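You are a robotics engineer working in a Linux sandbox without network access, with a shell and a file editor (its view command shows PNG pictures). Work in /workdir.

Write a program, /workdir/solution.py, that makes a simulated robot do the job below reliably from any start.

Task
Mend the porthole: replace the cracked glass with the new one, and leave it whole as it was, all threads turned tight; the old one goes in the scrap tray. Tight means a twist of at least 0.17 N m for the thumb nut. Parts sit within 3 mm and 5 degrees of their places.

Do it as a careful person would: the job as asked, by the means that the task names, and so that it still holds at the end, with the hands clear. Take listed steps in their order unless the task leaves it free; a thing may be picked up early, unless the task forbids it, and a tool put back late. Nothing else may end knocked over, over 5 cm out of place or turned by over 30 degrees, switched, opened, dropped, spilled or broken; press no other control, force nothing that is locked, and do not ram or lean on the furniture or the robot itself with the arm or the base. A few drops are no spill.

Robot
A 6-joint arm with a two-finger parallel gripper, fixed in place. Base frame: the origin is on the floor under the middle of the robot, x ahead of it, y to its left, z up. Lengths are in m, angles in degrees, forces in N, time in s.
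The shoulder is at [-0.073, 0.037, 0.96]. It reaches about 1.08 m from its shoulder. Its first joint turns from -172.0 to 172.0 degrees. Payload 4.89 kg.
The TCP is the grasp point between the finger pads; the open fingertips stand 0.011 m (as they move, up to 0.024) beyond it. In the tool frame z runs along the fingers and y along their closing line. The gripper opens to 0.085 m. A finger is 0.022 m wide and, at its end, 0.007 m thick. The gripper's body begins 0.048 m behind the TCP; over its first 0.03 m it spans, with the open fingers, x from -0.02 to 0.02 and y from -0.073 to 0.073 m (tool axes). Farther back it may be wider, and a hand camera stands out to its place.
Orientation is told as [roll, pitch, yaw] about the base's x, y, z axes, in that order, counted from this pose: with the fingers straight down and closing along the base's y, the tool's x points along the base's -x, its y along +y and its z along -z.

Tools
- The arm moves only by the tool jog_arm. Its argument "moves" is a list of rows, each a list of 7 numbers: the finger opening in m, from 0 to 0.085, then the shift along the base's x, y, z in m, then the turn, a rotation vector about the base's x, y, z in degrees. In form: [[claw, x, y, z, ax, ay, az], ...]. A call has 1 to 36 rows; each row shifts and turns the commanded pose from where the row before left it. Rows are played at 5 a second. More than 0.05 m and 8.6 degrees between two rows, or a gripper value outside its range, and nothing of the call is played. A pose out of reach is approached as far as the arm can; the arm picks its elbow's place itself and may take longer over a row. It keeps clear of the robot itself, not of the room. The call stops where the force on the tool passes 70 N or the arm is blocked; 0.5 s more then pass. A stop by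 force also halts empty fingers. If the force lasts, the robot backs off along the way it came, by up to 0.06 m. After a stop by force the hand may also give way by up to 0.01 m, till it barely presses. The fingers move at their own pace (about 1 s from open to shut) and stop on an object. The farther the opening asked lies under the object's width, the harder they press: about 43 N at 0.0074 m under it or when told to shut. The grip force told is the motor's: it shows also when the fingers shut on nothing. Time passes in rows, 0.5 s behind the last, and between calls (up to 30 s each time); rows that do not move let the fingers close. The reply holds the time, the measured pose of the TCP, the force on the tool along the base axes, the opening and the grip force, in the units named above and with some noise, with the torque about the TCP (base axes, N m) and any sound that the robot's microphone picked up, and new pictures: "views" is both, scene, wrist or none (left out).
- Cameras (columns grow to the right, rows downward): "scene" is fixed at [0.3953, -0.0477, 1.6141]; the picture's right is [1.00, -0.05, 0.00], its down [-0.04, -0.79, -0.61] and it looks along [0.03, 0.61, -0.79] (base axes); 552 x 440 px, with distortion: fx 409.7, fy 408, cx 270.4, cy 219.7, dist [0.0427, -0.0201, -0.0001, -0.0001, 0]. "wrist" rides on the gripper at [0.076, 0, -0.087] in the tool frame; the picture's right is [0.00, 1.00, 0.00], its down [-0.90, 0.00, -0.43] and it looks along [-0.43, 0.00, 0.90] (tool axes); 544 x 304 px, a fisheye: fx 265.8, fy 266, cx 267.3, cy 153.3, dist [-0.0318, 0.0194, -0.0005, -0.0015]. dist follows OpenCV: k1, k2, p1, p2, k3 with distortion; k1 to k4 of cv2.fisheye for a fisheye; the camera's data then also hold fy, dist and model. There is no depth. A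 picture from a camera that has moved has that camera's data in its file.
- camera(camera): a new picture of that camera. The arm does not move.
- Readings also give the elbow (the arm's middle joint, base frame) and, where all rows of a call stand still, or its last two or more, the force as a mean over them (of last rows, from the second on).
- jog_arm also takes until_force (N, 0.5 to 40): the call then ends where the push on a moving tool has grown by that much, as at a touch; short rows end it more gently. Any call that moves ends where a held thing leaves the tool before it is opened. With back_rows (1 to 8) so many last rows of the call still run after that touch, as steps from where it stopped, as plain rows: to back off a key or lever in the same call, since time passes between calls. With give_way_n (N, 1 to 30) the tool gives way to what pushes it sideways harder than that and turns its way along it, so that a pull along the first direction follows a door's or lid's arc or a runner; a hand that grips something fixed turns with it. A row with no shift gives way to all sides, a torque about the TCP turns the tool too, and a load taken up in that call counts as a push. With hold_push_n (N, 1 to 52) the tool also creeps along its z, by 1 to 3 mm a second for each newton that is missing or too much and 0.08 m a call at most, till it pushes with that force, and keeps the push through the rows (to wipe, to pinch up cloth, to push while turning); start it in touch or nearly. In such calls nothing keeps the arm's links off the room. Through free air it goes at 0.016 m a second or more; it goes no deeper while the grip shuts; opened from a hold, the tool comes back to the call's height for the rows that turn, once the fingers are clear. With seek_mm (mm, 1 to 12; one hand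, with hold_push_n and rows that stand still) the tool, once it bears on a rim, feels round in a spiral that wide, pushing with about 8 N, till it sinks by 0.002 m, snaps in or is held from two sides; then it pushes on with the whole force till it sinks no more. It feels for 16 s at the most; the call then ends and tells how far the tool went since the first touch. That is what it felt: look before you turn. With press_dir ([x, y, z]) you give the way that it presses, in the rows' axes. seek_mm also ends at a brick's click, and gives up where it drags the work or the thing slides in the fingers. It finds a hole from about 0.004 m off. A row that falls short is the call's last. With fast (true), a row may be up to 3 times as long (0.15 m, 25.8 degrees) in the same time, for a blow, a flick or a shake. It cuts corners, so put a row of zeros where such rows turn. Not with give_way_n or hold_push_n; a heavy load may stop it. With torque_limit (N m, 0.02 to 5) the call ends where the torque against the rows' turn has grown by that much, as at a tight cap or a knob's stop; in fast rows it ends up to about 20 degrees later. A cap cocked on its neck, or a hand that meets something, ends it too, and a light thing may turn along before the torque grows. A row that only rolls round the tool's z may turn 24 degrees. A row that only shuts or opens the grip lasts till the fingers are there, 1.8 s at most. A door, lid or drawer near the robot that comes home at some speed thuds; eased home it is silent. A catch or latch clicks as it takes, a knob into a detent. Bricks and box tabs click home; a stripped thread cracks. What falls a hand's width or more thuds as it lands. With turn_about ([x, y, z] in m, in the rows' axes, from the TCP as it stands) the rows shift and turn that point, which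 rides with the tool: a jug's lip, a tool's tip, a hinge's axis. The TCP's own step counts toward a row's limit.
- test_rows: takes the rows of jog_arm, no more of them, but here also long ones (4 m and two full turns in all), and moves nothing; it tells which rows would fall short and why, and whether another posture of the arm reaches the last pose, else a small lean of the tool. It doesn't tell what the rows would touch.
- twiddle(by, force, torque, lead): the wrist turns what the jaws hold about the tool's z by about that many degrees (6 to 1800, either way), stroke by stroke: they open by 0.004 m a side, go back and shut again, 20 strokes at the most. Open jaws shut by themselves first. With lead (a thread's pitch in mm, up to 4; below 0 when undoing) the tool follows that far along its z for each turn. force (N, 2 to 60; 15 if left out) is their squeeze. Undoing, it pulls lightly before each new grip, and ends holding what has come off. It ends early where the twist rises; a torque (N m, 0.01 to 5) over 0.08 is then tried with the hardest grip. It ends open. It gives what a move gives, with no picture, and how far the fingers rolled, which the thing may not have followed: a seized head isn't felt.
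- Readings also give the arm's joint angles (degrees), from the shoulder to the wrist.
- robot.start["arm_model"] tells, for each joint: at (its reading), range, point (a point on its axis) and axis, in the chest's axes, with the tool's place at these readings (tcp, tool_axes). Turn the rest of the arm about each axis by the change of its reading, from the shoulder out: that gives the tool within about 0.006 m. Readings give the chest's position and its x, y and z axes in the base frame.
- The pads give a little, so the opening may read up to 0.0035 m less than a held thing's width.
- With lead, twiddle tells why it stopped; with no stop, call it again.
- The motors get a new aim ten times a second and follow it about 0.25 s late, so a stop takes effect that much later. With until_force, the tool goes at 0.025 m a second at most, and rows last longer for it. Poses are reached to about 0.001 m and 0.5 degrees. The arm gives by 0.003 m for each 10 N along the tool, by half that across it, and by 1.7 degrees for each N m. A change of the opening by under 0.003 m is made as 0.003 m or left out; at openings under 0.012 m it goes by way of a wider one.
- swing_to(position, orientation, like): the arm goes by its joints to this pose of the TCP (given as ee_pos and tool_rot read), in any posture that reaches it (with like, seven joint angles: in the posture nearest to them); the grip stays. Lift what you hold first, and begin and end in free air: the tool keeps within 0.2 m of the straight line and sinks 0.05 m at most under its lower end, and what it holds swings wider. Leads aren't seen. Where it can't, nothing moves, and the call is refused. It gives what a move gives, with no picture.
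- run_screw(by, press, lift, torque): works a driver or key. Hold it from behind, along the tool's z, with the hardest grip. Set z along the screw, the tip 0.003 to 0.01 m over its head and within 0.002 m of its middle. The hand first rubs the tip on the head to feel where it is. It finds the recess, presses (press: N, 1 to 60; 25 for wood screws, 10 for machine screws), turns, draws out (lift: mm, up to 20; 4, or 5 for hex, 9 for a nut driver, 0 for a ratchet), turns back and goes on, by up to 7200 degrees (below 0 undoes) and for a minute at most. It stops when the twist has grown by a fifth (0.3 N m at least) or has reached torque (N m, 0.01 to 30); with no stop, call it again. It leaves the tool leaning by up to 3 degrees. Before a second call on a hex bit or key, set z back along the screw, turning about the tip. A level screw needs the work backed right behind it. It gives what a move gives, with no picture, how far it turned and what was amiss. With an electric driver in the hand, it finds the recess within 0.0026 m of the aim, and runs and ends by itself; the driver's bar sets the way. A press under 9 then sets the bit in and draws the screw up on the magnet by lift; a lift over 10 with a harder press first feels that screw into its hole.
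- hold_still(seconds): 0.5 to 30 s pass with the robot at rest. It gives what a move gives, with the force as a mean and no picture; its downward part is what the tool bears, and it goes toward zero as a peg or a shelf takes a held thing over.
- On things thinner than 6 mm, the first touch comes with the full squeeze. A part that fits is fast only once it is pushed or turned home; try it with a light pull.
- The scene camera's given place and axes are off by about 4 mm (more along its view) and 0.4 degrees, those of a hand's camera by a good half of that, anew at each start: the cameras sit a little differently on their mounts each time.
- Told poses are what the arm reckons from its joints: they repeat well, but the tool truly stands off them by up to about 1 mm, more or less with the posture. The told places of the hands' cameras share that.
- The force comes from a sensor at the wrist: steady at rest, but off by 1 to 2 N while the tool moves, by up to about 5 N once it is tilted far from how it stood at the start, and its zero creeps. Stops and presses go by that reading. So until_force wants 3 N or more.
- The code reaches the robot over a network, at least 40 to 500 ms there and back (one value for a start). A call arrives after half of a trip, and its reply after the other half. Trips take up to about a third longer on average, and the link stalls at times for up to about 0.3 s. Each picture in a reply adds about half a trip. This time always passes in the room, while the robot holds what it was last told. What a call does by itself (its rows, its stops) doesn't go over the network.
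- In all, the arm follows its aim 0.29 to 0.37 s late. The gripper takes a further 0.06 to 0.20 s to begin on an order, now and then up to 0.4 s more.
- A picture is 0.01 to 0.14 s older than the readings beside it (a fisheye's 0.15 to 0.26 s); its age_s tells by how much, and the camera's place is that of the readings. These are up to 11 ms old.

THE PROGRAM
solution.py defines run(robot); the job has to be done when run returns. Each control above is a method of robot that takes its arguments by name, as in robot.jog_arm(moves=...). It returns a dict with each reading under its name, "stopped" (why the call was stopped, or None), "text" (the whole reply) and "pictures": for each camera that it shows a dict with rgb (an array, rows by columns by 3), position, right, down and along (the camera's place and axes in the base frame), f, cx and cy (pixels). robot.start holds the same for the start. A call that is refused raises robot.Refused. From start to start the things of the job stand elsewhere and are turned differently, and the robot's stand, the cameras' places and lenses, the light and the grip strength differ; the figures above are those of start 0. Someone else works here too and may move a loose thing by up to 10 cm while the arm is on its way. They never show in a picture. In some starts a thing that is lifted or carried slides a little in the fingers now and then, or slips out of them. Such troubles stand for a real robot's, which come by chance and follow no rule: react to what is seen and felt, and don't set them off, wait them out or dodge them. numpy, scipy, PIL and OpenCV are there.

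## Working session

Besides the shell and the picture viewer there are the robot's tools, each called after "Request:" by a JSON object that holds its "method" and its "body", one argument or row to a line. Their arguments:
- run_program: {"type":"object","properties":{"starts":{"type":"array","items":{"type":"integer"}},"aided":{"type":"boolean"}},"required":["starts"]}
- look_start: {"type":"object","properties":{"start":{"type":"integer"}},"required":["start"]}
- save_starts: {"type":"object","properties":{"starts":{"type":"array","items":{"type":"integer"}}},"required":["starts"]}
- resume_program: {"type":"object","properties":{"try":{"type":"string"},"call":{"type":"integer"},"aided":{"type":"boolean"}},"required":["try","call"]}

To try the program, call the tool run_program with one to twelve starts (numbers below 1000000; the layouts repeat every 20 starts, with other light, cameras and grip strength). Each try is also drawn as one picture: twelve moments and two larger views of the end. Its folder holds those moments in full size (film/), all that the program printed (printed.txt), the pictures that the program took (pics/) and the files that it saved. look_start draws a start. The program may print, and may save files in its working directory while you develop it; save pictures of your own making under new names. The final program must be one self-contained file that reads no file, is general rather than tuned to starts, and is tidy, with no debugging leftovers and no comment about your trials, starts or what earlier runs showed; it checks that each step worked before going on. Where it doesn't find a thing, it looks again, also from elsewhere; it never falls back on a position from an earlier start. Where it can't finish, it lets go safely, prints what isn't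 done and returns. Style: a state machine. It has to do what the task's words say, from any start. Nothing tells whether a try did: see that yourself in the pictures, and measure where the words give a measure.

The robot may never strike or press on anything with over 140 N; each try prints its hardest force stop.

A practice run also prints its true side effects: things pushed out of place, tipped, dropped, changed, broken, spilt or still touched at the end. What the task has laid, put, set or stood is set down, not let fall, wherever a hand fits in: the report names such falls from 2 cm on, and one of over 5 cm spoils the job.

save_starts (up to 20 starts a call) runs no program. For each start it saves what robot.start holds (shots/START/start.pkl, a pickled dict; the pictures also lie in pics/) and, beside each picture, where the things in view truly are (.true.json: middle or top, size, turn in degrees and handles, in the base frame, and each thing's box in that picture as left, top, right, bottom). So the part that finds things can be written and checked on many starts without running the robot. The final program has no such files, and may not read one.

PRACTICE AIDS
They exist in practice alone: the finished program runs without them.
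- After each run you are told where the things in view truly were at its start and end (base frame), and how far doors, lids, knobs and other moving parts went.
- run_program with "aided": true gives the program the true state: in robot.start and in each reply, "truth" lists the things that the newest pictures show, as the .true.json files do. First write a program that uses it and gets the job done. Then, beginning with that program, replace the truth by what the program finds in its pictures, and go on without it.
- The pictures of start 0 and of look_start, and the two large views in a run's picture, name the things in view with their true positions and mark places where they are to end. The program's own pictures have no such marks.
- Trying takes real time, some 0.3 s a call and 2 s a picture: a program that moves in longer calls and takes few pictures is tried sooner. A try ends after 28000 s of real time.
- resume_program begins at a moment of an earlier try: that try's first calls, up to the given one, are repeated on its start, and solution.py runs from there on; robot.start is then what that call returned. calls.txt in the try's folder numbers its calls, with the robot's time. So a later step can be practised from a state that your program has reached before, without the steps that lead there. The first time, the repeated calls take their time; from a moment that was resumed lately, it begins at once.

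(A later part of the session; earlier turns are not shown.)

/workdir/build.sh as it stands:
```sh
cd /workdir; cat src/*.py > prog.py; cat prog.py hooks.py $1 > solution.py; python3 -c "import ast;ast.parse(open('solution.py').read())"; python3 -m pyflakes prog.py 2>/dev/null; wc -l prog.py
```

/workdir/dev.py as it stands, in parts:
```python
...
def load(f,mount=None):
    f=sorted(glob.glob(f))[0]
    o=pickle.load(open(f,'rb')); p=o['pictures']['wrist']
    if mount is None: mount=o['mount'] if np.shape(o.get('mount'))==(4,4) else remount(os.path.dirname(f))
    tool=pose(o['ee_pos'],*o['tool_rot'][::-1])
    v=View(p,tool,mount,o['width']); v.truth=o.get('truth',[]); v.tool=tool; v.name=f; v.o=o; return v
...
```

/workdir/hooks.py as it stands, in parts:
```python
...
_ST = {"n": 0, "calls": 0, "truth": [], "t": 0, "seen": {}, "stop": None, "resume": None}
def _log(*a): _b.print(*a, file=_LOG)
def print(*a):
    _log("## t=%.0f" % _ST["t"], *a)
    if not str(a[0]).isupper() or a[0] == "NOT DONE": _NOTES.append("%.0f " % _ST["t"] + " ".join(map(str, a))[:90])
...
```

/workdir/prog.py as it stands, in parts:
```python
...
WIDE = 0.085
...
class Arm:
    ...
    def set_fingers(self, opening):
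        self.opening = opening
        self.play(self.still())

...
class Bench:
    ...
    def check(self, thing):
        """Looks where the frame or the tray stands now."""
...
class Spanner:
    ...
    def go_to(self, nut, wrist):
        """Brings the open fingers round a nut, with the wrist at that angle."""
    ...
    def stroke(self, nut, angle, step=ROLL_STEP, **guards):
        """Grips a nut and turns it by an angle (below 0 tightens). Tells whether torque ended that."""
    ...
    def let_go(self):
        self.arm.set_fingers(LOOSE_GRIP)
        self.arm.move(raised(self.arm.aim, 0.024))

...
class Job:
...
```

Request:
{"method": "run_program", "body": {
  "starts": [223],
  "aided": true
}}

```text
start 223: the program ran to its end; ended at 48 s after 14 calls; force stops 0; side effects: none; picture: runs/014_start223/film.png
truly, at the start (base frame, m): porthole frame middle [0.708, 0.563, 0.774], turned -92.0 degrees; glass middle [0.513, 0.438, 0.756], turned 106.0 degrees; porthole gasket middle [0.708, 0.563, 0.783], turned -92.0 degrees; porthole bezel middle [0.72, 0.562, 0.792], turned -92.0 degrees; porthole guard middle [0.72, 0.562, 0.806], turned -92.0 degrees; thumb nut middle [0.755, 0.561, 0.807], turned -92.0 degrees; thumb nut middle [0.686, 0.604, 0.807], turned -92.0 degrees; thumb nut middle [0.683, 0.523, 0.807], turned -92.0 degrees; cracked glass middle [0.708, 0.563, 0.776], turned -92.0 degrees; scrap top [0.523, 0.766, 0.744], turned -82.0 degrees; scrap tray middle [0.523, 0.766, 0.756], turned -82.0 degrees
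truly, at the end (base frame, m): porthole frame middle [0.708, 0.563, 0.774], turned -92.0 degrees; glass middle [0.513, 0.438, 0.756], turned 106.0 degrees; porthole gasket middle [0.708, 0.563, 0.783], turned -92.0 degrees; porthole bezel middle [0.72, 0.562, 0.792], turned -92.0 degrees; porthole guard middle [0.72, 0.562, 0.806], turned -92.0 degrees; thumb nut middle [0.755, 0.561, 0.807], turned -92.0 degrees; thumb nut middle [0.686, 0.604, 0.807], turned -92.0 degrees; thumb nut middle [0.683, 0.523, 0.807], turned -92.0 degrees; cracked glass middle [0.708, 0.563, 0.776], turned -92.0 degrees; scrap top [0.523, 0.766, 0.744], turned -82.0 degrees; porthole parts board middle [0.637, 0.332, 0.745], turned -87.0 degrees; white plug middle [0.546, 0.185, 0.746], turned -90.0 degrees; white plug middle [0.546, 0.155, 0.746], turned -90.0 degrees; white lead middle [0.648, 0.17, 0.743]; red plug middle [0.548, 0.125, 0.746], turned -90.0 degrees; scrap tray middle [0.523, 0.766, 0.756], turned -82.0 degrees
cpu 10
```

```bash
cd /workdir; grep -v '^  ' runs/014_start223/log.txt | cut -c1-200; python3 - <<'E'
import pickle,cv2,numpy as np
o,b,u=pickle.load(open('/workdir/runs/014_start223/map1.pk','rb')); print(o)
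im=np.dstack([b*120,b*160,(u-0.74)/0.24*255]).astype(np.uint8)[::-1]
cv2.imwrite('/workdir/v/a.png',cv2.resize(im,None,fx=2.5,fy=2.5,interpolation=0))
E
```

```text
== STATE find_porthole t=0 call 0
SPOT frame r=0.70 [708.0 563.4 740.0 y-92.2 t0.0] 0.62 err [-0.0, 0.4, 0.5] tilt 0
SPOT frame r=0.01 [707.9 565.1 740.0 y-91.9 t0.0] 0.65 err [-0.1, 2.1, 0.5] tilt 0
CALIBRATE [-75.4  -2.4  88.5] [708.4 562.9 740.0 y-2.1 t0.0] err [0.4, -0.1, 0.5] tilt 0
== STATE find_new_glass t=20 call 6
SPOT frame r=0.01 [707.9 563.1 740.0 y-2.1 t0.0] 0.74 err [-0.1, 0.1, 0.5] tilt 0
SPOT scrap tray r=0.45 [524.7 764.9 740.0 y-171.4 t0.0] 0.80 
SPOT board r=0.45 [637.3 331.4 740.0 y-86.6 t0.0] 0.88 err [0.3, -0.6, -0.0] tilt 0
SURVEY None
CANDIDATES new glass r=0.42 [516.2 437.5 747.8 y23.3 t18.7] 0.92 [563.1 208.2 756.0 y-105.0 t38.5] 0.53 [651.7 852.7 759.0 y143.8 t46.6] 0.53
CANDIDATES new glass r=0.04 [515.8 437.7 748.3 y-154.4 t17.8] 0.93 [515.8 437.7 748.3 y6.5 t17.9] 0.93 [515.8 437.7 748.3 y43.0 t17.7] 0.93
LOCATE new glass [515.8 437.7 748.3 y-178.3 t17.8] err [0.4, -0.4, -0.1] tilt 18
== STATE find_tray t=43 call 11
== STATE remove_nuts t=43 call 11
[0.26836936 0.12291925 0.74      ]
```

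View /workdir/v/a.png

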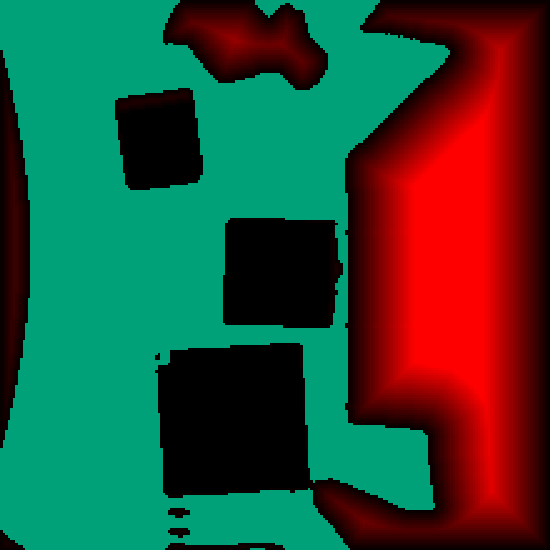

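```bash
cd /workdir; bash build.sh
```

```text
1571 prog.py
```

Request:
{"method": "run_program", "body": {
  "starts": [168,181,222,223,224,230,234,239],
  "aided": true
}}

```text
start 168: the program ran to its end; ended at 1570 s after 754 calls; force stops 0; side effects: none; picture: runs/015_start168/film.png
truly, at the start (base frame, m): porthole frame middle [0.722, 0.415, 0.774], turned -79.0 degrees; glass middle [0.65, 0.243, 0.758], turned -75.0 degrees; porthole gasket middle [0.722, 0.415, 0.783], turned -79.0 degrees; porthole bezel middle [0.733, 0.417, 0.792], turned -79.0 degrees; porthole guard middle [0.733, 0.417, 0.806], turned -79.0 degrees; thumb nut middle [0.768, 0.424, 0.807], turned -79.0 degrees; thumb nut middle [0.691, 0.451, 0.807], turned -79.0 degrees; thumb nut middle [0.706, 0.371, 0.807], turned -79.0 degrees; cracked glass middle [0.721, 0.415, 0.776], turned -79.0 degrees; scrap top [0.665, 0.61, 0.744], turned -82.0 degrees; orange plug middle [0.598, -0.085, 0.746], turned -90.0 degrees; orange plug middle [0.598, -0.115, 0.746], turned -90.0 degrees; red plug middle [0.598, -0.055, 0.746], turned -90.0 degrees; yellow plug middle [0.598, -0.145, 0.746], turned -90.0 degrees; red plug middle [0.598, -0.025, 0.746], turned -90.0 degrees; yellow plug middle [0.598, -0.175, 0.746], turned -90.0 degrees
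truly, at the end (base frame, m): porthole frame middle [0.721, 0.415, 0.774], turned -80.0 degrees; glass middle [0.722, 0.415, 0.776], turned -81.0 degrees; porthole gasket middle [0.721, 0.414, 0.784], turned -79.0 degrees; porthole bezel middle [0.734, 0.417, 0.792], turned -80.0 degrees; porthole guard middle [0.733, 0.417, 0.806], turned -80.0 degrees; thumb nut middle [0.768, 0.423, 0.807], turned -55.0 degrees; thumb nut middle [0.691, 0.451, 0.808], turned -132.0 degrees; thumb nut middle [0.705, 0.371, 0.808], turned -154.0 degrees; cracked glass middle [0.665, 0.611, 0.752], turned -82.0 degrees; scrap top [0.665, 0.61, 0.744], turned -82.0 degrees; leaflet middle [0.97, 0.436, 0.873], turned -87.0 degrees; scrap tray middle [0.665, 0.61, 0.756], turned -82.0 degrees; porthole parts board middle [0.675, 0.18, 0.745], turned -90.0 degrees; duster middle [0.698, 0.769, 0.76], its own corners [[0.58, 0.774, 0.741], [0.701, 0.828, 0.741], [0.81, 0.689, 0.765], [0.778, 0.783, 0.758]], 21% lying open; white lead middle [0.698, 0.02, 0.743]; white plug middle [0.596, 0.035, 0.746], turned -90.0 degrees
cpu 44

start 181: the program ran to its end; ended at 1123 s after 497 calls; force stops 0; side effects: none; picture: runs/015_start181/film.png
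truly, at the start (base frame, m): porthole frame middle [0.531, 0.366, 0.774], turned -84.0 degrees; glass middle [0.69, 0.198, 0.758], turned -148.0 degrees; porthole gasket middle [0.531, 0.366, 0.783], turned -84.0 degrees; porthole bezel middle [0.543, 0.367, 0.792], turned -84.0 degrees; porthole guard middle [0.543, 0.367, 0.806], turned -84.0 degrees; thumb nut middle [0.578, 0.371, 0.807], turned -84.0 degrees; thumb nut middle [0.504, 0.405, 0.807], turned -84.0 degrees; thumb nut middle [0.512, 0.324, 0.807], turned -84.0 degrees; cracked glass middle [0.531, 0.366, 0.776], turned -84.0 degrees; scrap top [0.621, 0.577, 0.744], turned -106.0 degrees; scrap tray middle [0.621, 0.577, 0.756], turned -106.0 degrees
truly, at the end (base frame, m): porthole frame middle [0.531, 0.367, 0.774], turned -85.0 degrees; glass middle [0.531, 0.367, 0.776], turned -143.0 degrees; porthole gasket middle [0.531, 0.366, 0.784], turned -84.0 degrees; porthole bezel middle [0.543, 0.367, 0.792], turned -84.0 degrees; porthole guard middle [0.543, 0.368, 0.806], turned -84.0 degrees; thumb nut middle [0.578, 0.371, 0.807], turned -9.0 degrees; thumb nut middle [0.504, 0.405, 0.808], turned -144.0 degrees; thumb nut middle [0.511, 0.324, 0.808], turned -115.0 degrees; cracked glass middle [0.621, 0.578, 0.752], turned -16.0 degrees; scrap top [0.621, 0.577, 0.744], turned -106.0 degrees; scrap tray middle [0.621, 0.577, 0.756], turned -106.0 degrees; porthole parts board middle [0.691, 0.132, 0.745], turned -92.0 degrees; leaflet middle [0.948, 0.351, 0.873], turned -89.0 degrees; duster middle [0.698, 0.719, 0.76], its own corners [[0.58, 0.724, 0.741], [0.701, 0.778, 0.741], [0.81, 0.639, 0.765], [0.778, 0.733, 0.758]], 21% lying open; white plug middle [0.596, -0.015, 0.746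], turned -90.0 degrees
cpu 43

start 222: the program ran to its end; ended at 1146 s after 460 calls; force stops 0; side effects: none; picture: runs/015_start222/film.png
truly, at the start (base frame, m): porthole frame middle [0.573, 0.47, 0.774], turned -78.0 degrees; glass middle [0.557, 0.308, 0.755], turned -69.0 degrees; porthole gasket middle [0.573, 0.47, 0.783], turned -78.0 degrees; porthole bezel middle [0.585, 0.473, 0.792], turned -78.0 degrees; porthole guard middle [0.585, 0.473, 0.806], turned -78.0 degrees; thumb nut middle [0.619, 0.48, 0.807], turned -78.0 degrees; thumb nut middle [0.542, 0.505, 0.807], turned -78.0 degrees; thumb nut middle [0.559, 0.426, 0.807], turned -78.0 degrees; cracked glass middle [0.573, 0.47, 0.776], turned -78.0 degrees; scrap top [0.672, 0.661, 0.744], turned -96.0 degrees
truly, at the end (base frame, m): porthole frame middle [0.572, 0.471, 0.774], turned -78.0 degrees; glass middle [0.572, 0.471, 0.776], turned -72.0 degrees; porthole gasket middle [0.573, 0.471, 0.784], turned -77.0 degrees; porthole bezel middle [0.584, 0.473, 0.792], turned -77.0 degrees; porthole guard middle [0.583, 0.473, 0.806], turned -77.0 degrees; thumb nut middle [0.618, 0.481, 0.807], turned -28.0 degrees; thumb nut middle [0.541, 0.505, 0.808], turned -94.0 degrees; thumb nut middle [0.558, 0.426, 0.808], turned -104.0 degrees; cracked glass middle [0.674, 0.66, 0.752], turned -96.0 degrees; scrap top [0.672, 0.661, 0.744], turned -96.0 degrees; scrap tray middle [0.672, 0.661, 0.756], turned -96.0 degrees; porthole parts board middle [0.675, 0.23, 0.745], turned -90.0 degrees; leaflet middle [0.949, 0.459, 0.873], turned -94.0 degrees; duster middle [0.698, 0.819, 0.76], its own corners [[0.58, 0.824, 0.741], [0.701, 0.878, 0.741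], [0.81, 0.739, 0.765], [0.778, 0.833, 0.758]], 21% lying open; white plug middle [0.596, 0.085, 0.746], turned -90.0 degrees
cpu 37

start 223: the program ran to its end; ended at 1679 s after 1077 calls; force stops 0; side effects: none; picture: runs/015_start223/film.png
truly, at the start (base frame, m): porthole frame middle [0.708, 0.563, 0.774], turned -92.0 degrees; glass middle [0.513, 0.438, 0.756], turned 106.0 degrees; porthole gasket middle [0.708, 0.563, 0.783], turned -92.0 degrees; porthole bezel middle [0.72, 0.562, 0.792], turned -92.0 degrees; porthole guard middle [0.72, 0.562, 0.806], turned -92.0 degrees; thumb nut middle [0.755, 0.561, 0.807], turned -92.0 degrees; thumb nut middle [0.686, 0.604, 0.807], turned -92.0 degrees; thumb nut middle [0.683, 0.523, 0.807], turned -92.0 degrees; cracked glass middle [0.708, 0.563, 0.776], turned -92.0 degrees; scrap top [0.523, 0.766, 0.744], turned -82.0 degrees; scrap tray middle [0.523, 0.766, 0.756], turned -82.0 degrees
truly, at the end (base frame, m): porthole frame middle [0.708, 0.563, 0.774], turned -93.0 degrees; glass middle [0.709, 0.564, 0.776], turned 103.0 degrees; porthole gasket middle [0.708, 0.563, 0.783], turned -92.0 degrees; porthole bezel middle [0.72, 0.563, 0.792], turned -92.0 degrees; porthole guard middle [0.72, 0.563, 0.806], turned -92.0 degrees; thumb nut middle [0.755, 0.561, 0.807], turned 21.0 degrees; thumb nut middle [0.687, 0.605, 0.807], turned 118.0 degrees; thumb nut middle [0.683, 0.524, 0.807], turned 104.0 degrees; cracked glass middle [0.525, 0.766, 0.752], turned -83.0 degrees; scrap top [0.523, 0.766, 0.744], turned -82.0 degrees; leaflet middle [0.915, 0.535, 0.873], turned -90.0 degrees; porthole parts board middle [0.637, 0.332, 0.745], turned -87.0 degrees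; scrap tray middle [0.523, 0.766, 0.756], turned -82.0 degrees; duster middle [0.648, 0.919, 0.76], its own corners [[0.53, 0.924, 0.741], [0.651, 0.978, 0.741], [0.76, 0.839, 0.765], [0.728, 0.933, 0.758]], 21% lying open; white lead middle [0.648, 0.17, 0.743]
cpu 44 556 fit guard: the held part slipped out of the fingers; 793 fit nuts: the held part slipped out of the fingers

start 224: the program ran to its end; ended at 1473 s after 773 calls; force stops 0; side effects: none; picture: runs/015_start224/film.png
truly, at the start (base frame, m): porthole frame middle [0.678, 0.577, 0.774], turned -91.0 degrees; glass middle [0.551, 0.432, 0.754], turned 103.0 degrees; porthole gasket middle [0.678, 0.577, 0.783], turned -91.0 degrees; porthole bezel middle [0.689, 0.577, 0.792], turned -91.0 degrees; porthole guard middle [0.689, 0.577, 0.806], turned -91.0 degrees; thumb nut middle [0.725, 0.577, 0.807], turned -91.0 degrees; thumb nut middle [0.655, 0.618, 0.807], turned -91.0 degrees; thumb nut middle [0.654, 0.537, 0.807], turned -91.0 degrees; cracked glass middle [0.678, 0.577, 0.776], turned -91.0 degrees; scrap top [0.599, 0.773, 0.744], turned -89.0 degrees
truly, at the end (base frame, m): porthole frame middle [0.677, 0.577, 0.774], turned -91.0 degrees; glass middle [0.677, 0.578, 0.776], turned 105.0 degrees; porthole gasket middle [0.677, 0.578, 0.783], turned -91.0 degrees; porthole bezel middle [0.689, 0.578, 0.792], turned -91.0 degrees; porthole guard middle [0.688, 0.577, 0.806], turned -90.0 degrees; thumb nut middle [0.724, 0.576, 0.807], turned -12.0 degrees; thumb nut middle [0.654, 0.618, 0.807], turned 128.0 degrees; thumb nut middle [0.653, 0.537, 0.808], turned -157.0 degrees; cracked glass middle [0.598, 0.774, 0.752], turned -89.0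 degrees; scrap top [0.599, 0.773, 0.744], turned -89.0 degrees; leaflet middle [0.939, 0.545, 0.873], turned -88.0 degrees; scrap tray middle [0.599, 0.773, 0.756], turned -89.0 degrees; porthole parts board middle [0.675, 0.33, 0.745], turned -90.0 degrees; duster middle [0.698, 0.919, 0.76], its own corners [[0.58, 0.924, 0.741], [0.701, 0.978, 0.741], [0.81, 0.839, 0.765], [0.778, 0.933, 0.758]], 21% lying open; white plug middle [0.596, 0.185, 0.746], turned -90.0 degrees
cpu 41

start 230: the program ran to its end; ended at 1719 s after 894 calls; force stops 0; side effects: none; picture: runs/015_start230/film.png
truly, at the start (base frame, m): porthole frame middle [0.708, 0.461, 0.774], turned -97.0 degrees; glass middle [0.543, 0.343, 0.757], turned 120.0 degrees; porthole gasket middle [0.708, 0.461, 0.783], turned -97.0 degrees; porthole bezel middle [0.719, 0.459, 0.792], turned -97.0 degrees; porthole guard middle [0.719, 0.459, 0.806], turned -97.0 degrees; thumb nut middle [0.754, 0.455, 0.807], turned -97.0 degrees; thumb nut middle [0.689, 0.504, 0.807], turned -97.0 degrees; thumb nut middle [0.68, 0.423, 0.807], turned -97.0 degrees; cracked glass middle [0.707, 0.461, 0.776], turned -97.0 degrees; scrap top [0.573, 0.67, 0.744], turned -103.0 degrees; scrap tray middle [0.573, 0.67, 0.756], turned -103.0 degrees
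truly, at the end (base frame, m): porthole frame middle [0.707, 0.461, 0.774], turned -97.0 degrees; glass middle [0.707, 0.461, 0.776], turned 115.0 degrees; porthole gasket middle [0.707, 0.461, 0.783], turned -96.0 degrees; porthole bezel middle [0.719, 0.46, 0.792], turned -96.0 degrees; porthole guard middle [0.719, 0.459, 0.806], turned -96.0 degrees; thumb nut middle [0.754, 0.455, 0.807], turned -61.0 degrees; thumb nut middle [0.688, 0.504, 0.807], turned 159.0 degrees; thumb nut middle [0.679, 0.423, 0.808], turned -124.0 degrees; cracked glass middle [0.572, 0.671, 0.752], turned -13.0 degrees; scrap top [0.573, 0.67, 0.744], turned -103.0 degrees; leaflet middle [0.925, 0.405, 0.873], turned -88.0 degrees; porthole parts board middle [0.625, 0.23, 0.745], turned -90.0 degrees; scrap tray middle [0.573, 0.67, 0.756], turned -103.0 degrees; duster middle [0.648, 0.819, 0.76], its own corners [[0.53, 0.824, 0.741], [0.651, 0.878, 0.741], [0.76, 0.739, 0.765], [0.728, 0.833, 0.758]], 21% lying open; white lead middle [0.648, 0.07, 0.743]
cpu 64 548 fit new glass: the fingers did not close on the new glass

start 234: the program ran to its end; ended at 766 s after 219 calls; force stops 0; side effects: none; picture: runs/015_start234/film.png
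truly, at the start (base frame, m): porthole frame middle [0.626, 0.568, 0.774], turned -89.0 degrees; glass middle [0.678, 0.424, 0.758], turned -135.0 degrees; porthole gasket middle [0.626, 0.568, 0.783], turned -89.0 degrees; porthole bezel middle [0.637, 0.568, 0.792], turned -89.0 degrees; porthole guard middle [0.637, 0.568, 0.806], turned -89.0 degrees; thumb nut middle [0.673, 0.568, 0.807], turned -89.0 degrees; thumb nut middle [0.601, 0.608, 0.807], turned -89.0 degrees; thumb nut middle [0.603, 0.526, 0.807], turned -89.0 degrees; cracked glass middle [0.625, 0.568, 0.776], turned -89.0 degrees; scrap top [0.591, 0.764, 0.744], turned -63.0 degrees; white plug middle [0.546, 0.185, 0.746], turned -90.0 degrees; white plug middle [0.546, 0.155, 0.746], turned -90.0 degrees; red plug middle [0.548, 0.125, 0.746], turned -90.0 degrees; red plug middle [0.548, 0.095, 0.746], turned -90.0 degrees; orange plug middle [0.548, 0.065, 0.746], turned -90.0 degrees; orange plug middle [0.548, 0.035, 0.746], turned -90.0 degrees
truly, at the end (base frame, m): porthole frame middle [0.626, 0.568, 0.774], turned -89.0 degrees; porthole gasket middle [0.626, 0.568, 0.783], turned -89.0 degrees; porthole bezel middle [0.637, 0.568, 0.792], turned -89.0 degrees; porthole guard middle [0.637, 0.568, 0.806], turned -89.0 degrees; thumb nut middle [0.67, 0.592, 0.781], turned 171.0 degrees; thumb nut middle [0.601, 0.608, 0.807], turned -89.0 degrees; thumb nut middle [0.603, 0.526, 0.807], turned -89.0 degrees; cracked glass middle [0.625, 0.568, 0.776], turned -89.0 degrees; scrap top [0.591, 0.764, 0.744], turned -63.0 degrees; scrap tray middle [0.591, 0.764, 0.756], turned -63.0 degrees; duster middle [0.648, 0.919, 0.76], its own corners [[0.53, 0.924, 0.741], [0.651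, 0.978, 0.741], [0.76, 0.839, 0.765], [0.728, 0.933, 0.758]], 21% lying open
cpu 144 82 find new glass: the new glass is not to be found; 180 remove nuts: the held part slipped out of the fingers; 196 remove nuts: the hand finds no room for the first nut; 301 remove nuts: the hand finds no room for the first nut; 404 remove nuts: the hand finds no room for the first nut; 500 remove nuts: the hand finds no room for the first nut; 598 remove nuts: the hand finds no room for the first nut; 679 remove nuts: the hand finds no room for the first nut ...

start 239: the program ran to its end; ended at 1377 s after 702 calls; force stops 0; side effects: none; picture: runs/015_start239/film.png
truly, at the start (base frame, m): porthole frame middle [0.511, 0.456, 0.774], turned -82.0 degrees; glass middle [0.507, 0.294, 0.756], turned -133.0 degrees; porthole gasket middle [0.511, 0.456, 0.783], turned -82.0 degrees; porthole bezel middle [0.523, 0.458, 0.792], turned -82.0 degrees; porthole guard middle [0.523, 0.458, 0.806], turned -82.0 degrees; thumb nut middle [0.558, 0.463, 0.807], turned -82.0 degrees; thumb nut middle [0.482, 0.493, 0.807], turned -82.0 degrees; thumb nut middle [0.494, 0.413, 0.807], turned -82.0 degrees; cracked glass middle [0.511, 0.456, 0.776], turned -82.0 degrees; scrap top [0.596, 0.674, 0.744], turned -99.0 degrees
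truly, at the end (base frame, m): porthole frame middle [0.511, 0.457, 0.774], turned -82.0 degrees; glass middle [0.511, 0.457, 0.776], turned -142.0 degrees; porthole gasket middle [0.511, 0.457, 0.784], turned -82.0 degrees; porthole bezel middle [0.523, 0.459, 0.792], turned -82.0 degrees; porthole guard middle [0.522, 0.458, 0.806], turned -81.0 degrees; thumb nut middle [0.557, 0.463, 0.807], turned -60.0 degrees; thumb nut middle [0.482, 0.494, 0.808], turned -98.0 degrees; thumb nut middle [0.493, 0.413, 0.808], turned -111.0 degrees; cracked glass middle [0.597, 0.674, 0.752], turned -10.0 degrees; scrap top [0.596, 0.674, 0.744], turned -99.0 degrees; scrap tray middle [0.596, 0.674, 0.756], turned -99.0 degrees; porthole parts board middle [0.625, 0.23, 0.745], turned -90.0 degrees; leaflet middle [0.887, 0.326, 0.873], turned -96.0 degrees; white plug middle [0.546, 0.085, 0.746], turned -90.0 degrees; duster middle [0.648, 0.819, 0.76], its own corners [[0.53, 0.824, 0.741], [0.651, 0.878, 0.741], [0.76, 0.739, 0.765], [0.728, 0.833, 0.758]], 21% lying open; white plug middle [0.546, 0.055, 0.746], turned -90.0 degrees
cpu 48 600 fit guard: the held part slipped out of the fingers
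```

```bash
cd /workdir; for s in 168 181 222 223 224 230 239; do echo "-- $s"; grep -h 'TIGHTEN' runs/015_start$s/log.txt | sed 's/.*TIGHTEN//' | python3 -c "
import sys
for l in sys.stdin:
    w=l.split(); v=w[3:]
    out=[];run=0
    for x in v:
        if x!='|' and int(x)<8: run+=1; continue
        if run: out.append('(%d)'%run); run=0
        out.append(x)
    if run: out.append('(%d)'%run)
    print(w[0][:2],w[2],' '.join(out)[:230])
"; done
```

```text
-- 168
fi 0.13 (63) 12 15
se 0.13 (3) 9 10 14
th 0.13 (9) 13 17
fi 0.4 20 21 22 23 19 15 8 8 17 27 32 22 23 18 16 8 15 28 35 28 23 20 13 (1) 13 25 34 28 22 19 9 (1) 26 32 27 25 17 8 (1) 15 35 37 21 21 16 (1) 12 27 37 26 23 17 (2) 27 34 27 24 17 8 12 27 37 31 23 19 8 (1) 27 35 38 26 19 | (1) 11 28 31 
se 0.4 (3) 9 18 18 28 37 37 28 21 16 (1) 20 38 39 28 22 14 (1) 23 39 33 31 21 14 (1) 27 41
th 0.4 8 14 12 14 28 20 12 (1) 27 32 20 22 23 26 26 22 20 16 (1) 13 27 32 28 25 18 16 (1) 17 30 32 34 22 18 9 8 22 34 28 23 19 14 (1) 18 28 32 28 23 17 (1) 12 27 33 32 24 17 11 9 30 39 33 27 14 (2) 23 39 32 22 19 11 (1) 24 40 | 24 22 13 
fi 0.4 20 9 13 30 42
se 0.4 (4) 8 14 27 30 35 28 21 11 (1) 23 39 28 25 16 10 8 30 38 31 26 16 8 13 32 37 28 24 16 9 15 32 (4) 9 9 14 14 42
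th 0.4 22 13 (3) 20 27 21 12 (2) 22 31 34 30 21 12 (1) 26 42
-- 181
fi 0.13 (52) 8 (3) 9 10 11 10 13 14
se 0.13 (8) 13 17
th 0.13 (6) 14
fi 0.4 13 16 23 27 28 41
se 0.4 12 16 31 22 (5) 10 (1) 19 33 45
th 0.4 26 (1) 10 12 15 15 19 25 31 35 36 36 34 28 18 15 24 42
fi 0.4 33 25 19 (1) 25 36 37 37 31 26 18 11 28 37 38 36 26 16 10 13 20 43
se 0.4 45
th 0.4 22 16 (1) 37 48
-- 222
fi 0.13 (55) 9 10 11 9 11 13 14
se 0.13 14
th 0.13 (6) 9 12 18
fi 0.4 11 17 15 16 18 20 32 28 32 34 36 37 28 24 18 12 19 30 34 30 40 24 23 15 18 28 39 40 38 27 20 10 21 35 46
se 0.4 11 18 18 18 12 28 17 (1) 10 10 9 12 10 10 24 26 40 42
th 0.4 10 10 24 46
fi 0.4 41
se 0.4 10 21 39 49
th 0.4 16 15 25 43
-- 223
fi 0.13 (62) 11 8 16
se 0.13 (4) 10 15
th 0.13 (28) 11 (3) 12 8 11 10 (2) 9 17
fi 0.4 15 12 (1) 17 24 26 23 17 9 (1) 13 28 31 22 19 (2) 19 32 32 18 17 12 (1) 19 31 33 31 20 13 (1) 20 16 30 22 21 15 (1) 23 37 31 25 22 14 9 25 40 28 20 18 9 (1) 21 28 28 22 15 13 11 28 33 30 23 18 11 14 28 33 28 25 15 11 16 | 23 30 26
se 0.4 (10) 8 16 34 18 (7) 26 32 27 19 13 9 11 23 32 30 24 14 11 17 27 30 21 18 16 (1) 22 37 31 26 20 14 10 23 39 28 26 18 12 12 24 35 30 24 18 11 16 32 33 28 20 17 9 16 30 (2) 8 | (1) 12 11 14 13 35 24 22 18 11 14 27 34 32 24 17 8 14 27
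th 0.4 (2) 12 8 12 16 17 24 38 31 27 18 12 12 31 35 28 23 17 9 16 28 37 27 16 14 10 18 32 31 26 21 15 (1) 20 34 32 23 21 12 (1) 20 37 27 25 17 15 (1) 20 22 30 32 34 25 23 15 11 14 30 34 26 15 16 (1) 12 30 35 20 17 18 9 15 31 | 14 22 17 1
fi 0.4 10 18 32 33 30 21 14 (1) 21 33 32 26 20 12 8 25 41
se 0.4 24 19 15 10 8 25 27 11 16 19 21 22 30 32 34 31 24 16 11 14 28 33 26 21 14 12 18 32 35 25 21 16 9 18 36 32 22 20 15 (1) 21 34 31 24 21 16 (1) 24 39 30 25 18 13 10 23 39 15 23 17 12 8 25 35 32 24 19 (1) 11 30 35 28 25 15 | (1) 24 42
th 0.4 27 36 30 23 21 11 16 31 36 30 24 12 10 15 27 35 26 20 13 11 18 26 35 28 21 15 8 18 36 32 25 22 14 (1) 20 32 28 27 23 15 (1) 23 39 31 21 21 10 9 28 39 32 24 17 14 15 27 36 30 20 17 10 15 32 35 24 22 15 9 19 35 34 28 22 | 11 9 27 33
-- 224
fi 0.13 (59) 9 11 11 13 15
se 0.13 (5) 14
th 0.13 (8) 10 25
fi 0.4 13 15 20 24 26 27 33 31 27 21 17 11 15 28 41
se 0.4 (1) 18 27 12 (1) 10 8 8 8 9 9 13 35 36 36 27 19 9 15 31 39 9 17 14 16 15 17 18 20 26 35 28 25 9 (1) 14 39 33 33 25 (2) 14 25 18 24 27 22 11 10 8 32 25 38 24 18 12 (1) 14 34 30 28 22 10 (1) 11 37 38 31 18 9 (1) 22 | 33 31 25 17 9 1
th 0.4 (3) 8 (8) 12 31 43
fi 0.4 36 34 23 (3) 12 31 26 11 12 (2) 15 39 32 17 8 (2) 11 30 28 22 8 (2) 24 38 16 17 8 (2) 18 35 19 19 12 (1) 9 27 36 26 19 11 (1) 10 23 32 25 20 9 (2) 32 28 24 16 (2) 14 37 36 21 17 8 (1) 16 32 27 19 14 | (1) 8 24 34 19 13 12 (1) 10 2
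se 0.4 (1) 9 24 27 23 13 (3) 21 28 24 18 8 (2) 24 34 23 15 9 (2) 24 39 30 20 11 (2) 25 33 26 22 15 (2) 21 36 25 22 12 (2) 28 35 25 17 11 (2) 22 35 25 15 12 (2) 23 32 24 18 13 (2) 27 35 28 20 10 (1) 8 25 | 14 23 9 (2) 20 38 30 21 (3) 23 3
th 0.4 18 (8) 18 44
-- 230
fi 0.13 (72) 31
se 0.13 (2) 12 14
th 0.13 (3) 8 11 21
fi 0.4 21 20 10 (2) 28 31 18 (1) 20 (2) 11 33 39 27 (1) 10 15 8 18 30 28 28 19 14 (1) 15 31 30 24 18 19 (2) 9 41
se 0.4 18 23 30 17 11 9 9 12 11 13 14 34 34 26 21 17 (1) 20 34 36 28 25 16 10 19 35 34 30 22 20 9 15 28 23 13 15 20 16 19 23 22 31 20 25 19 8 (1) 11 33 37 28 23 20 8 11 31 38 32 17 19 12 11 25 33 28 16 16 9 (2) 15 26 21 | 12 18 17 9 (1) 
th 0.4 (10) 8 (2) 41
fi 0.4 14 (1) 18 35 37 31 24 15 (1) 21 42
se 0.4 19 18 23 22 24 19 12 (1) 18 24 23 21 22 17 (2) 11 28 35 19 13 (3) 22 28 23 9 (2) 18 26 19 21 17 (2) 14 36 32 24 (2) 10 26 38 9 19 (3) 33 34 19 20 11 (1) 15 27 28 24 18 (2) 13 31 28 17 17 10 (1) 21 36 | 24 15 (2) 19 30 21 17 14 (2)
th 0.4 (6) 18 43
-- 239
fi 0.13 (59) 10 10 10 11 11 13 15
se 0.13 9 19
th 0.13 (4) 15
fi 0.4 31 20 28 30 32 27 22 24 15 8 20 27 30 31 31 21 18 (1) 19 38 39 30 25 18 15 13 24 34 32 28 12 18 12 17 25 33 32 28 22 15 (1) 26 34 28 27 15 13 (1) 19 26 36 30 21 11 8 17 27 32 30 24 18 9 13 33 35 32 11 22 8 10 27 38 34 | 22 16 (1) 
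se 0.4 27 31 34 27 21 16 15 30 39 35 30 20 16 10 23 8 8 15 14 19 17 18 24 33 38 21 26 17 12 21 32 39 31 27 20 13 8 31 37 31 27 20 13 20 33 36 31 26 16 8 25 38 34 30 23 17 9 28 43
th 0.4 16 26 38 38 31 25 14 (1) 27 40 16 9 14 12 14 13 18 21 28 35 31 26 16 (1) 23 34 32 28 21 16 11 28 43
fi 0.4 38 39 32 27 17 11 25 37 36 30 23 17 9 28 46
se 0.4 20 13 16 23 38 33 30 22 17 14 30 44
th 0.4 24 21 15 8 20 39 38 33 26 20 11 28 46
```

```bash
cd /workdir; cat > x_exp.py <<'E'
def _nuts(job, tag):
    job.arm.opening = WIDE
    job.bench.check(job.bench.frame)
    out = []
    for n in job.bench.nuts:
        t = min([t for t in _ST["truth"] if t["name"] == "thumb nut"], key=lambda t: np.linalg.norm(np.array(t["centre"]) - n.where[:3, 3]))
        out.append("%d z%.0f" % (t["yaw"], 1000 * t["centre"][2]))
    _log("NUTS", tag, out, [(t["name"][9:], t["centre"][2], t["tilt"]) for t in _ST["truth"] if t["name"] in ("porthole guard", "porthole gasket", "porthole bezel")])
def _prof(job, nut, total, step, wrist, limit=9):
    sp, arm = job.spanner, job.arm
    sp.go_to(nut, wrist); arm.set_fingers(nut.squeeze); out = []
    for _ in range(int(abs(total / step))):
        sp.stroke(nut, np.sign(total) * step); tz = arm.reading["wrist_torque"][2]; out.append("%d" % round(100 * tz))
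        if abs(tz) > limit: break
    _log("PROF", nut.name, total, " ".join(out))
def _exp(job):
    sp, nuts = job.spanner, job.bench.nuts
    _nuts(job, "start")
    for nut in nuts:
        _prof(job, nut, 150, 5, 160); sp.stroke(nut, 160); sp.let_go()
    _nuts(job, "loose")
    for total in (-100, -50, -50, -50, -40, -40):
        for nut in nuts:
            _prof(job, nut, total, 5, -60); sp.let_go()
        _nuts(job, "round")
    return None
Job.find_new_glass = _exp
E
bash build.sh x_exp.py
```

```text
1571 prog.py
```

Request:
{"method": "run_program", "body": {
  "starts": [222],
  "aided": true
}}

```text
start 222: the program ran to its end; ended at 608 s after 434 calls; force stops 0; side effects: none; picture: runs/016_start222/film.png
truly, at the start (base frame, m): porthole frame middle [0.573, 0.47, 0.774], turned -78.0 degrees; glass middle [0.557, 0.308, 0.755], turned -69.0 degrees; porthole gasket middle [0.573, 0.47, 0.783], turned -78.0 degrees; porthole bezel middle [0.585, 0.473, 0.792], turned -78.0 degrees; porthole guard middle [0.585, 0.473, 0.806], turned -78.0 degrees; thumb nut middle [0.619, 0.48, 0.807], turned -78.0 degrees; thumb nut middle [0.542, 0.505, 0.807], turned -78.0 degrees; thumb nut middle [0.559, 0.426, 0.807], turned -78.0 degrees; cracked glass middle [0.573, 0.47, 0.776], turned -78.0 degrees; scrap top [0.672, 0.661, 0.744], turned -96.0 degrees
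truly, at the end (base frame, m): porthole frame middle [0.573, 0.47, 0.774], turned -78.0 degrees; glass middle [0.557, 0.308, 0.755], turned -69.0 degrees; porthole gasket middle [0.573, 0.47, 0.783], turned -77.0 degrees; porthole bezel middle [0.585, 0.473, 0.792], turned -77.0 degrees; porthole guard middle [0.584, 0.473, 0.806], turned -77.0 degrees; thumb nut middle [0.619, 0.48, 0.807], turned -78.0 degrees; thumb nut middle [0.541, 0.505, 0.807], turned -78.0 degrees; thumb nut middle [0.558, 0.426, 0.807], turned -78.0 degrees; cracked glass middle [0.573, 0.47, 0.776], turned -78.0 degrees; scrap top [0.672, 0.661, 0.744], turned -96.0 degrees; scrap tray middle [0.672, 0.661, 0.756], turned -96.0 degrees; porthole parts board middle [0.675, 0.23, 0.745], turned -90.0 degrees; leaflet middle [0.949, 0.459, 0.873], turned -94.0 degrees; duster middle [0.698, 0.819, 0.76], its own corners [[0.58, 0.824, 0.741], [0.701, 0.878, 0.741], [0.81, 0.739, 0.765], [0.778, 0.833, 0.758]], 21% lying open; white plug middle [0.596, 0.085, 0.746], turned -90.0 degrees
cpu 6
```

```bash
cd /workdir; grep -h 'NUTS\|PROF' runs/016_start222/log.txt
```

```text
NUTS start ['-78 z807', '-78 z807', '-78 z807'] [('gasket', 0.783, 0), ('bezel', 0.792, 0), ('guard', 0.806, 0)]
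PROF first nut 150 -17 -24 -22 -16 -13 -7 0 -2 -1 -3 0 0 -1 -1 -1 -1 -1 -1 -1 -1 -1 -1 -2 -2 -1 -1 -2 -3 -3 -3
PROF second nut 150 -24 -22 -17 -15 -9 -5 -4 -2 -3 -1 -3 -3 -2 -1 -1 -2 -2 -2 -1 -1 -2 -1 -2 -3 -3 -2 -1 -4 -3 -1
PROF third nut 150 -9 -23 -23 -17 -14 -9 -3 0 -2 -1 -1 0 -1 -1 -2 -2 -1 -2 -1 -2 -1 -3 0 -1 -2 -1 -3 0 0 -2
NUTS loose ['-135 z808', '-129 z808', '-136 z808'] [('gasket', 0.783, 0), ('bezel', 0.792, 0), ('guard', 0.806, 0)]
PROF first nut -100 4 5 3 4 3 3 3 4 3 4 4 3 4 3 3 3 2 4 2 2
PROF second nut -100 4 4 4 4 5 3 2 3 3 0 3 2 4 3 2 3 5 2 2 2
PROF third nut -100 4 4 3 4 3 0 2 4 2 3 2 3 4 4 3 3 4 4 3 3
NUTS round ['125 z808', '131 z808', '124 z808'] [('gasket', 0.783, 0), ('bezel', 0.792, 0), ('guard', 0.806, 0)]
PROF first nut -50 4 1 4 3 0 2 3 4 4 3
PROF second nut -50 3 3 2 3 3 2 2 3 3 3
PROF third nut -50 3 1 4 3 3 2 2 2 3 3
NUTS round ['75 z808', '82 z808', '73 z808'] [('gasket', 0.783, 0), ('bezel', 0.792, 0), ('guard', 0.806, 0)]
PROF first nut -50 3 2 3 2 4 4 4 3 2 3
PROF second nut -50 3 2 3 4 4 4 4 5 4 2
PROF third nut -50 4 1 3 3 3 3 2 4 4 4
NUTS round ['25 z808', '32 z808', '23 z808'] [('gasket', 0.783, 0), ('bezel', 0.792, 0), ('guard', 0.806, 0)]
PROF first nut -50 3 3 2 4 4 3 3 5 2 4
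PROF second nut -50 3 3 3 4 4 4 5 4 3 3
PROF third nut -50 4 3 3 3 4 4 4 5 5 4
NUTS round ['-26 z808', '-19 z808', '-26 z807'] [('gasket', 0.783, 0), ('bezel', 0.792, 0), ('guard', 0.806, 0)]
PROF first nut -40 4 3 3 4 5 8 12 19
PROF second nut -40 3 4 5 5 5 7 12 14
PROF third nut -40 3 2 5 5 7 13 16 7
NUTS round ['-65 z807', '-58 z807', '-60 z807'] [('gasket', 0.783, 0), ('bezel', 0.792, 0), ('guard', 0.806, 0)]
PROF first nut -40 25 26 38 26 17 13 37 48
PROF second nut -40 19 24 28 29 30 19 13 34
PROF third nut -40 25 22 10 25 25 31 44 46
NUTS round ['-78 z807', '-78 z807', '-78 z807'] [('gasket', 0.783, 0), ('bezel', 0.792, 0), ('guard', 0.806, 0)]
```

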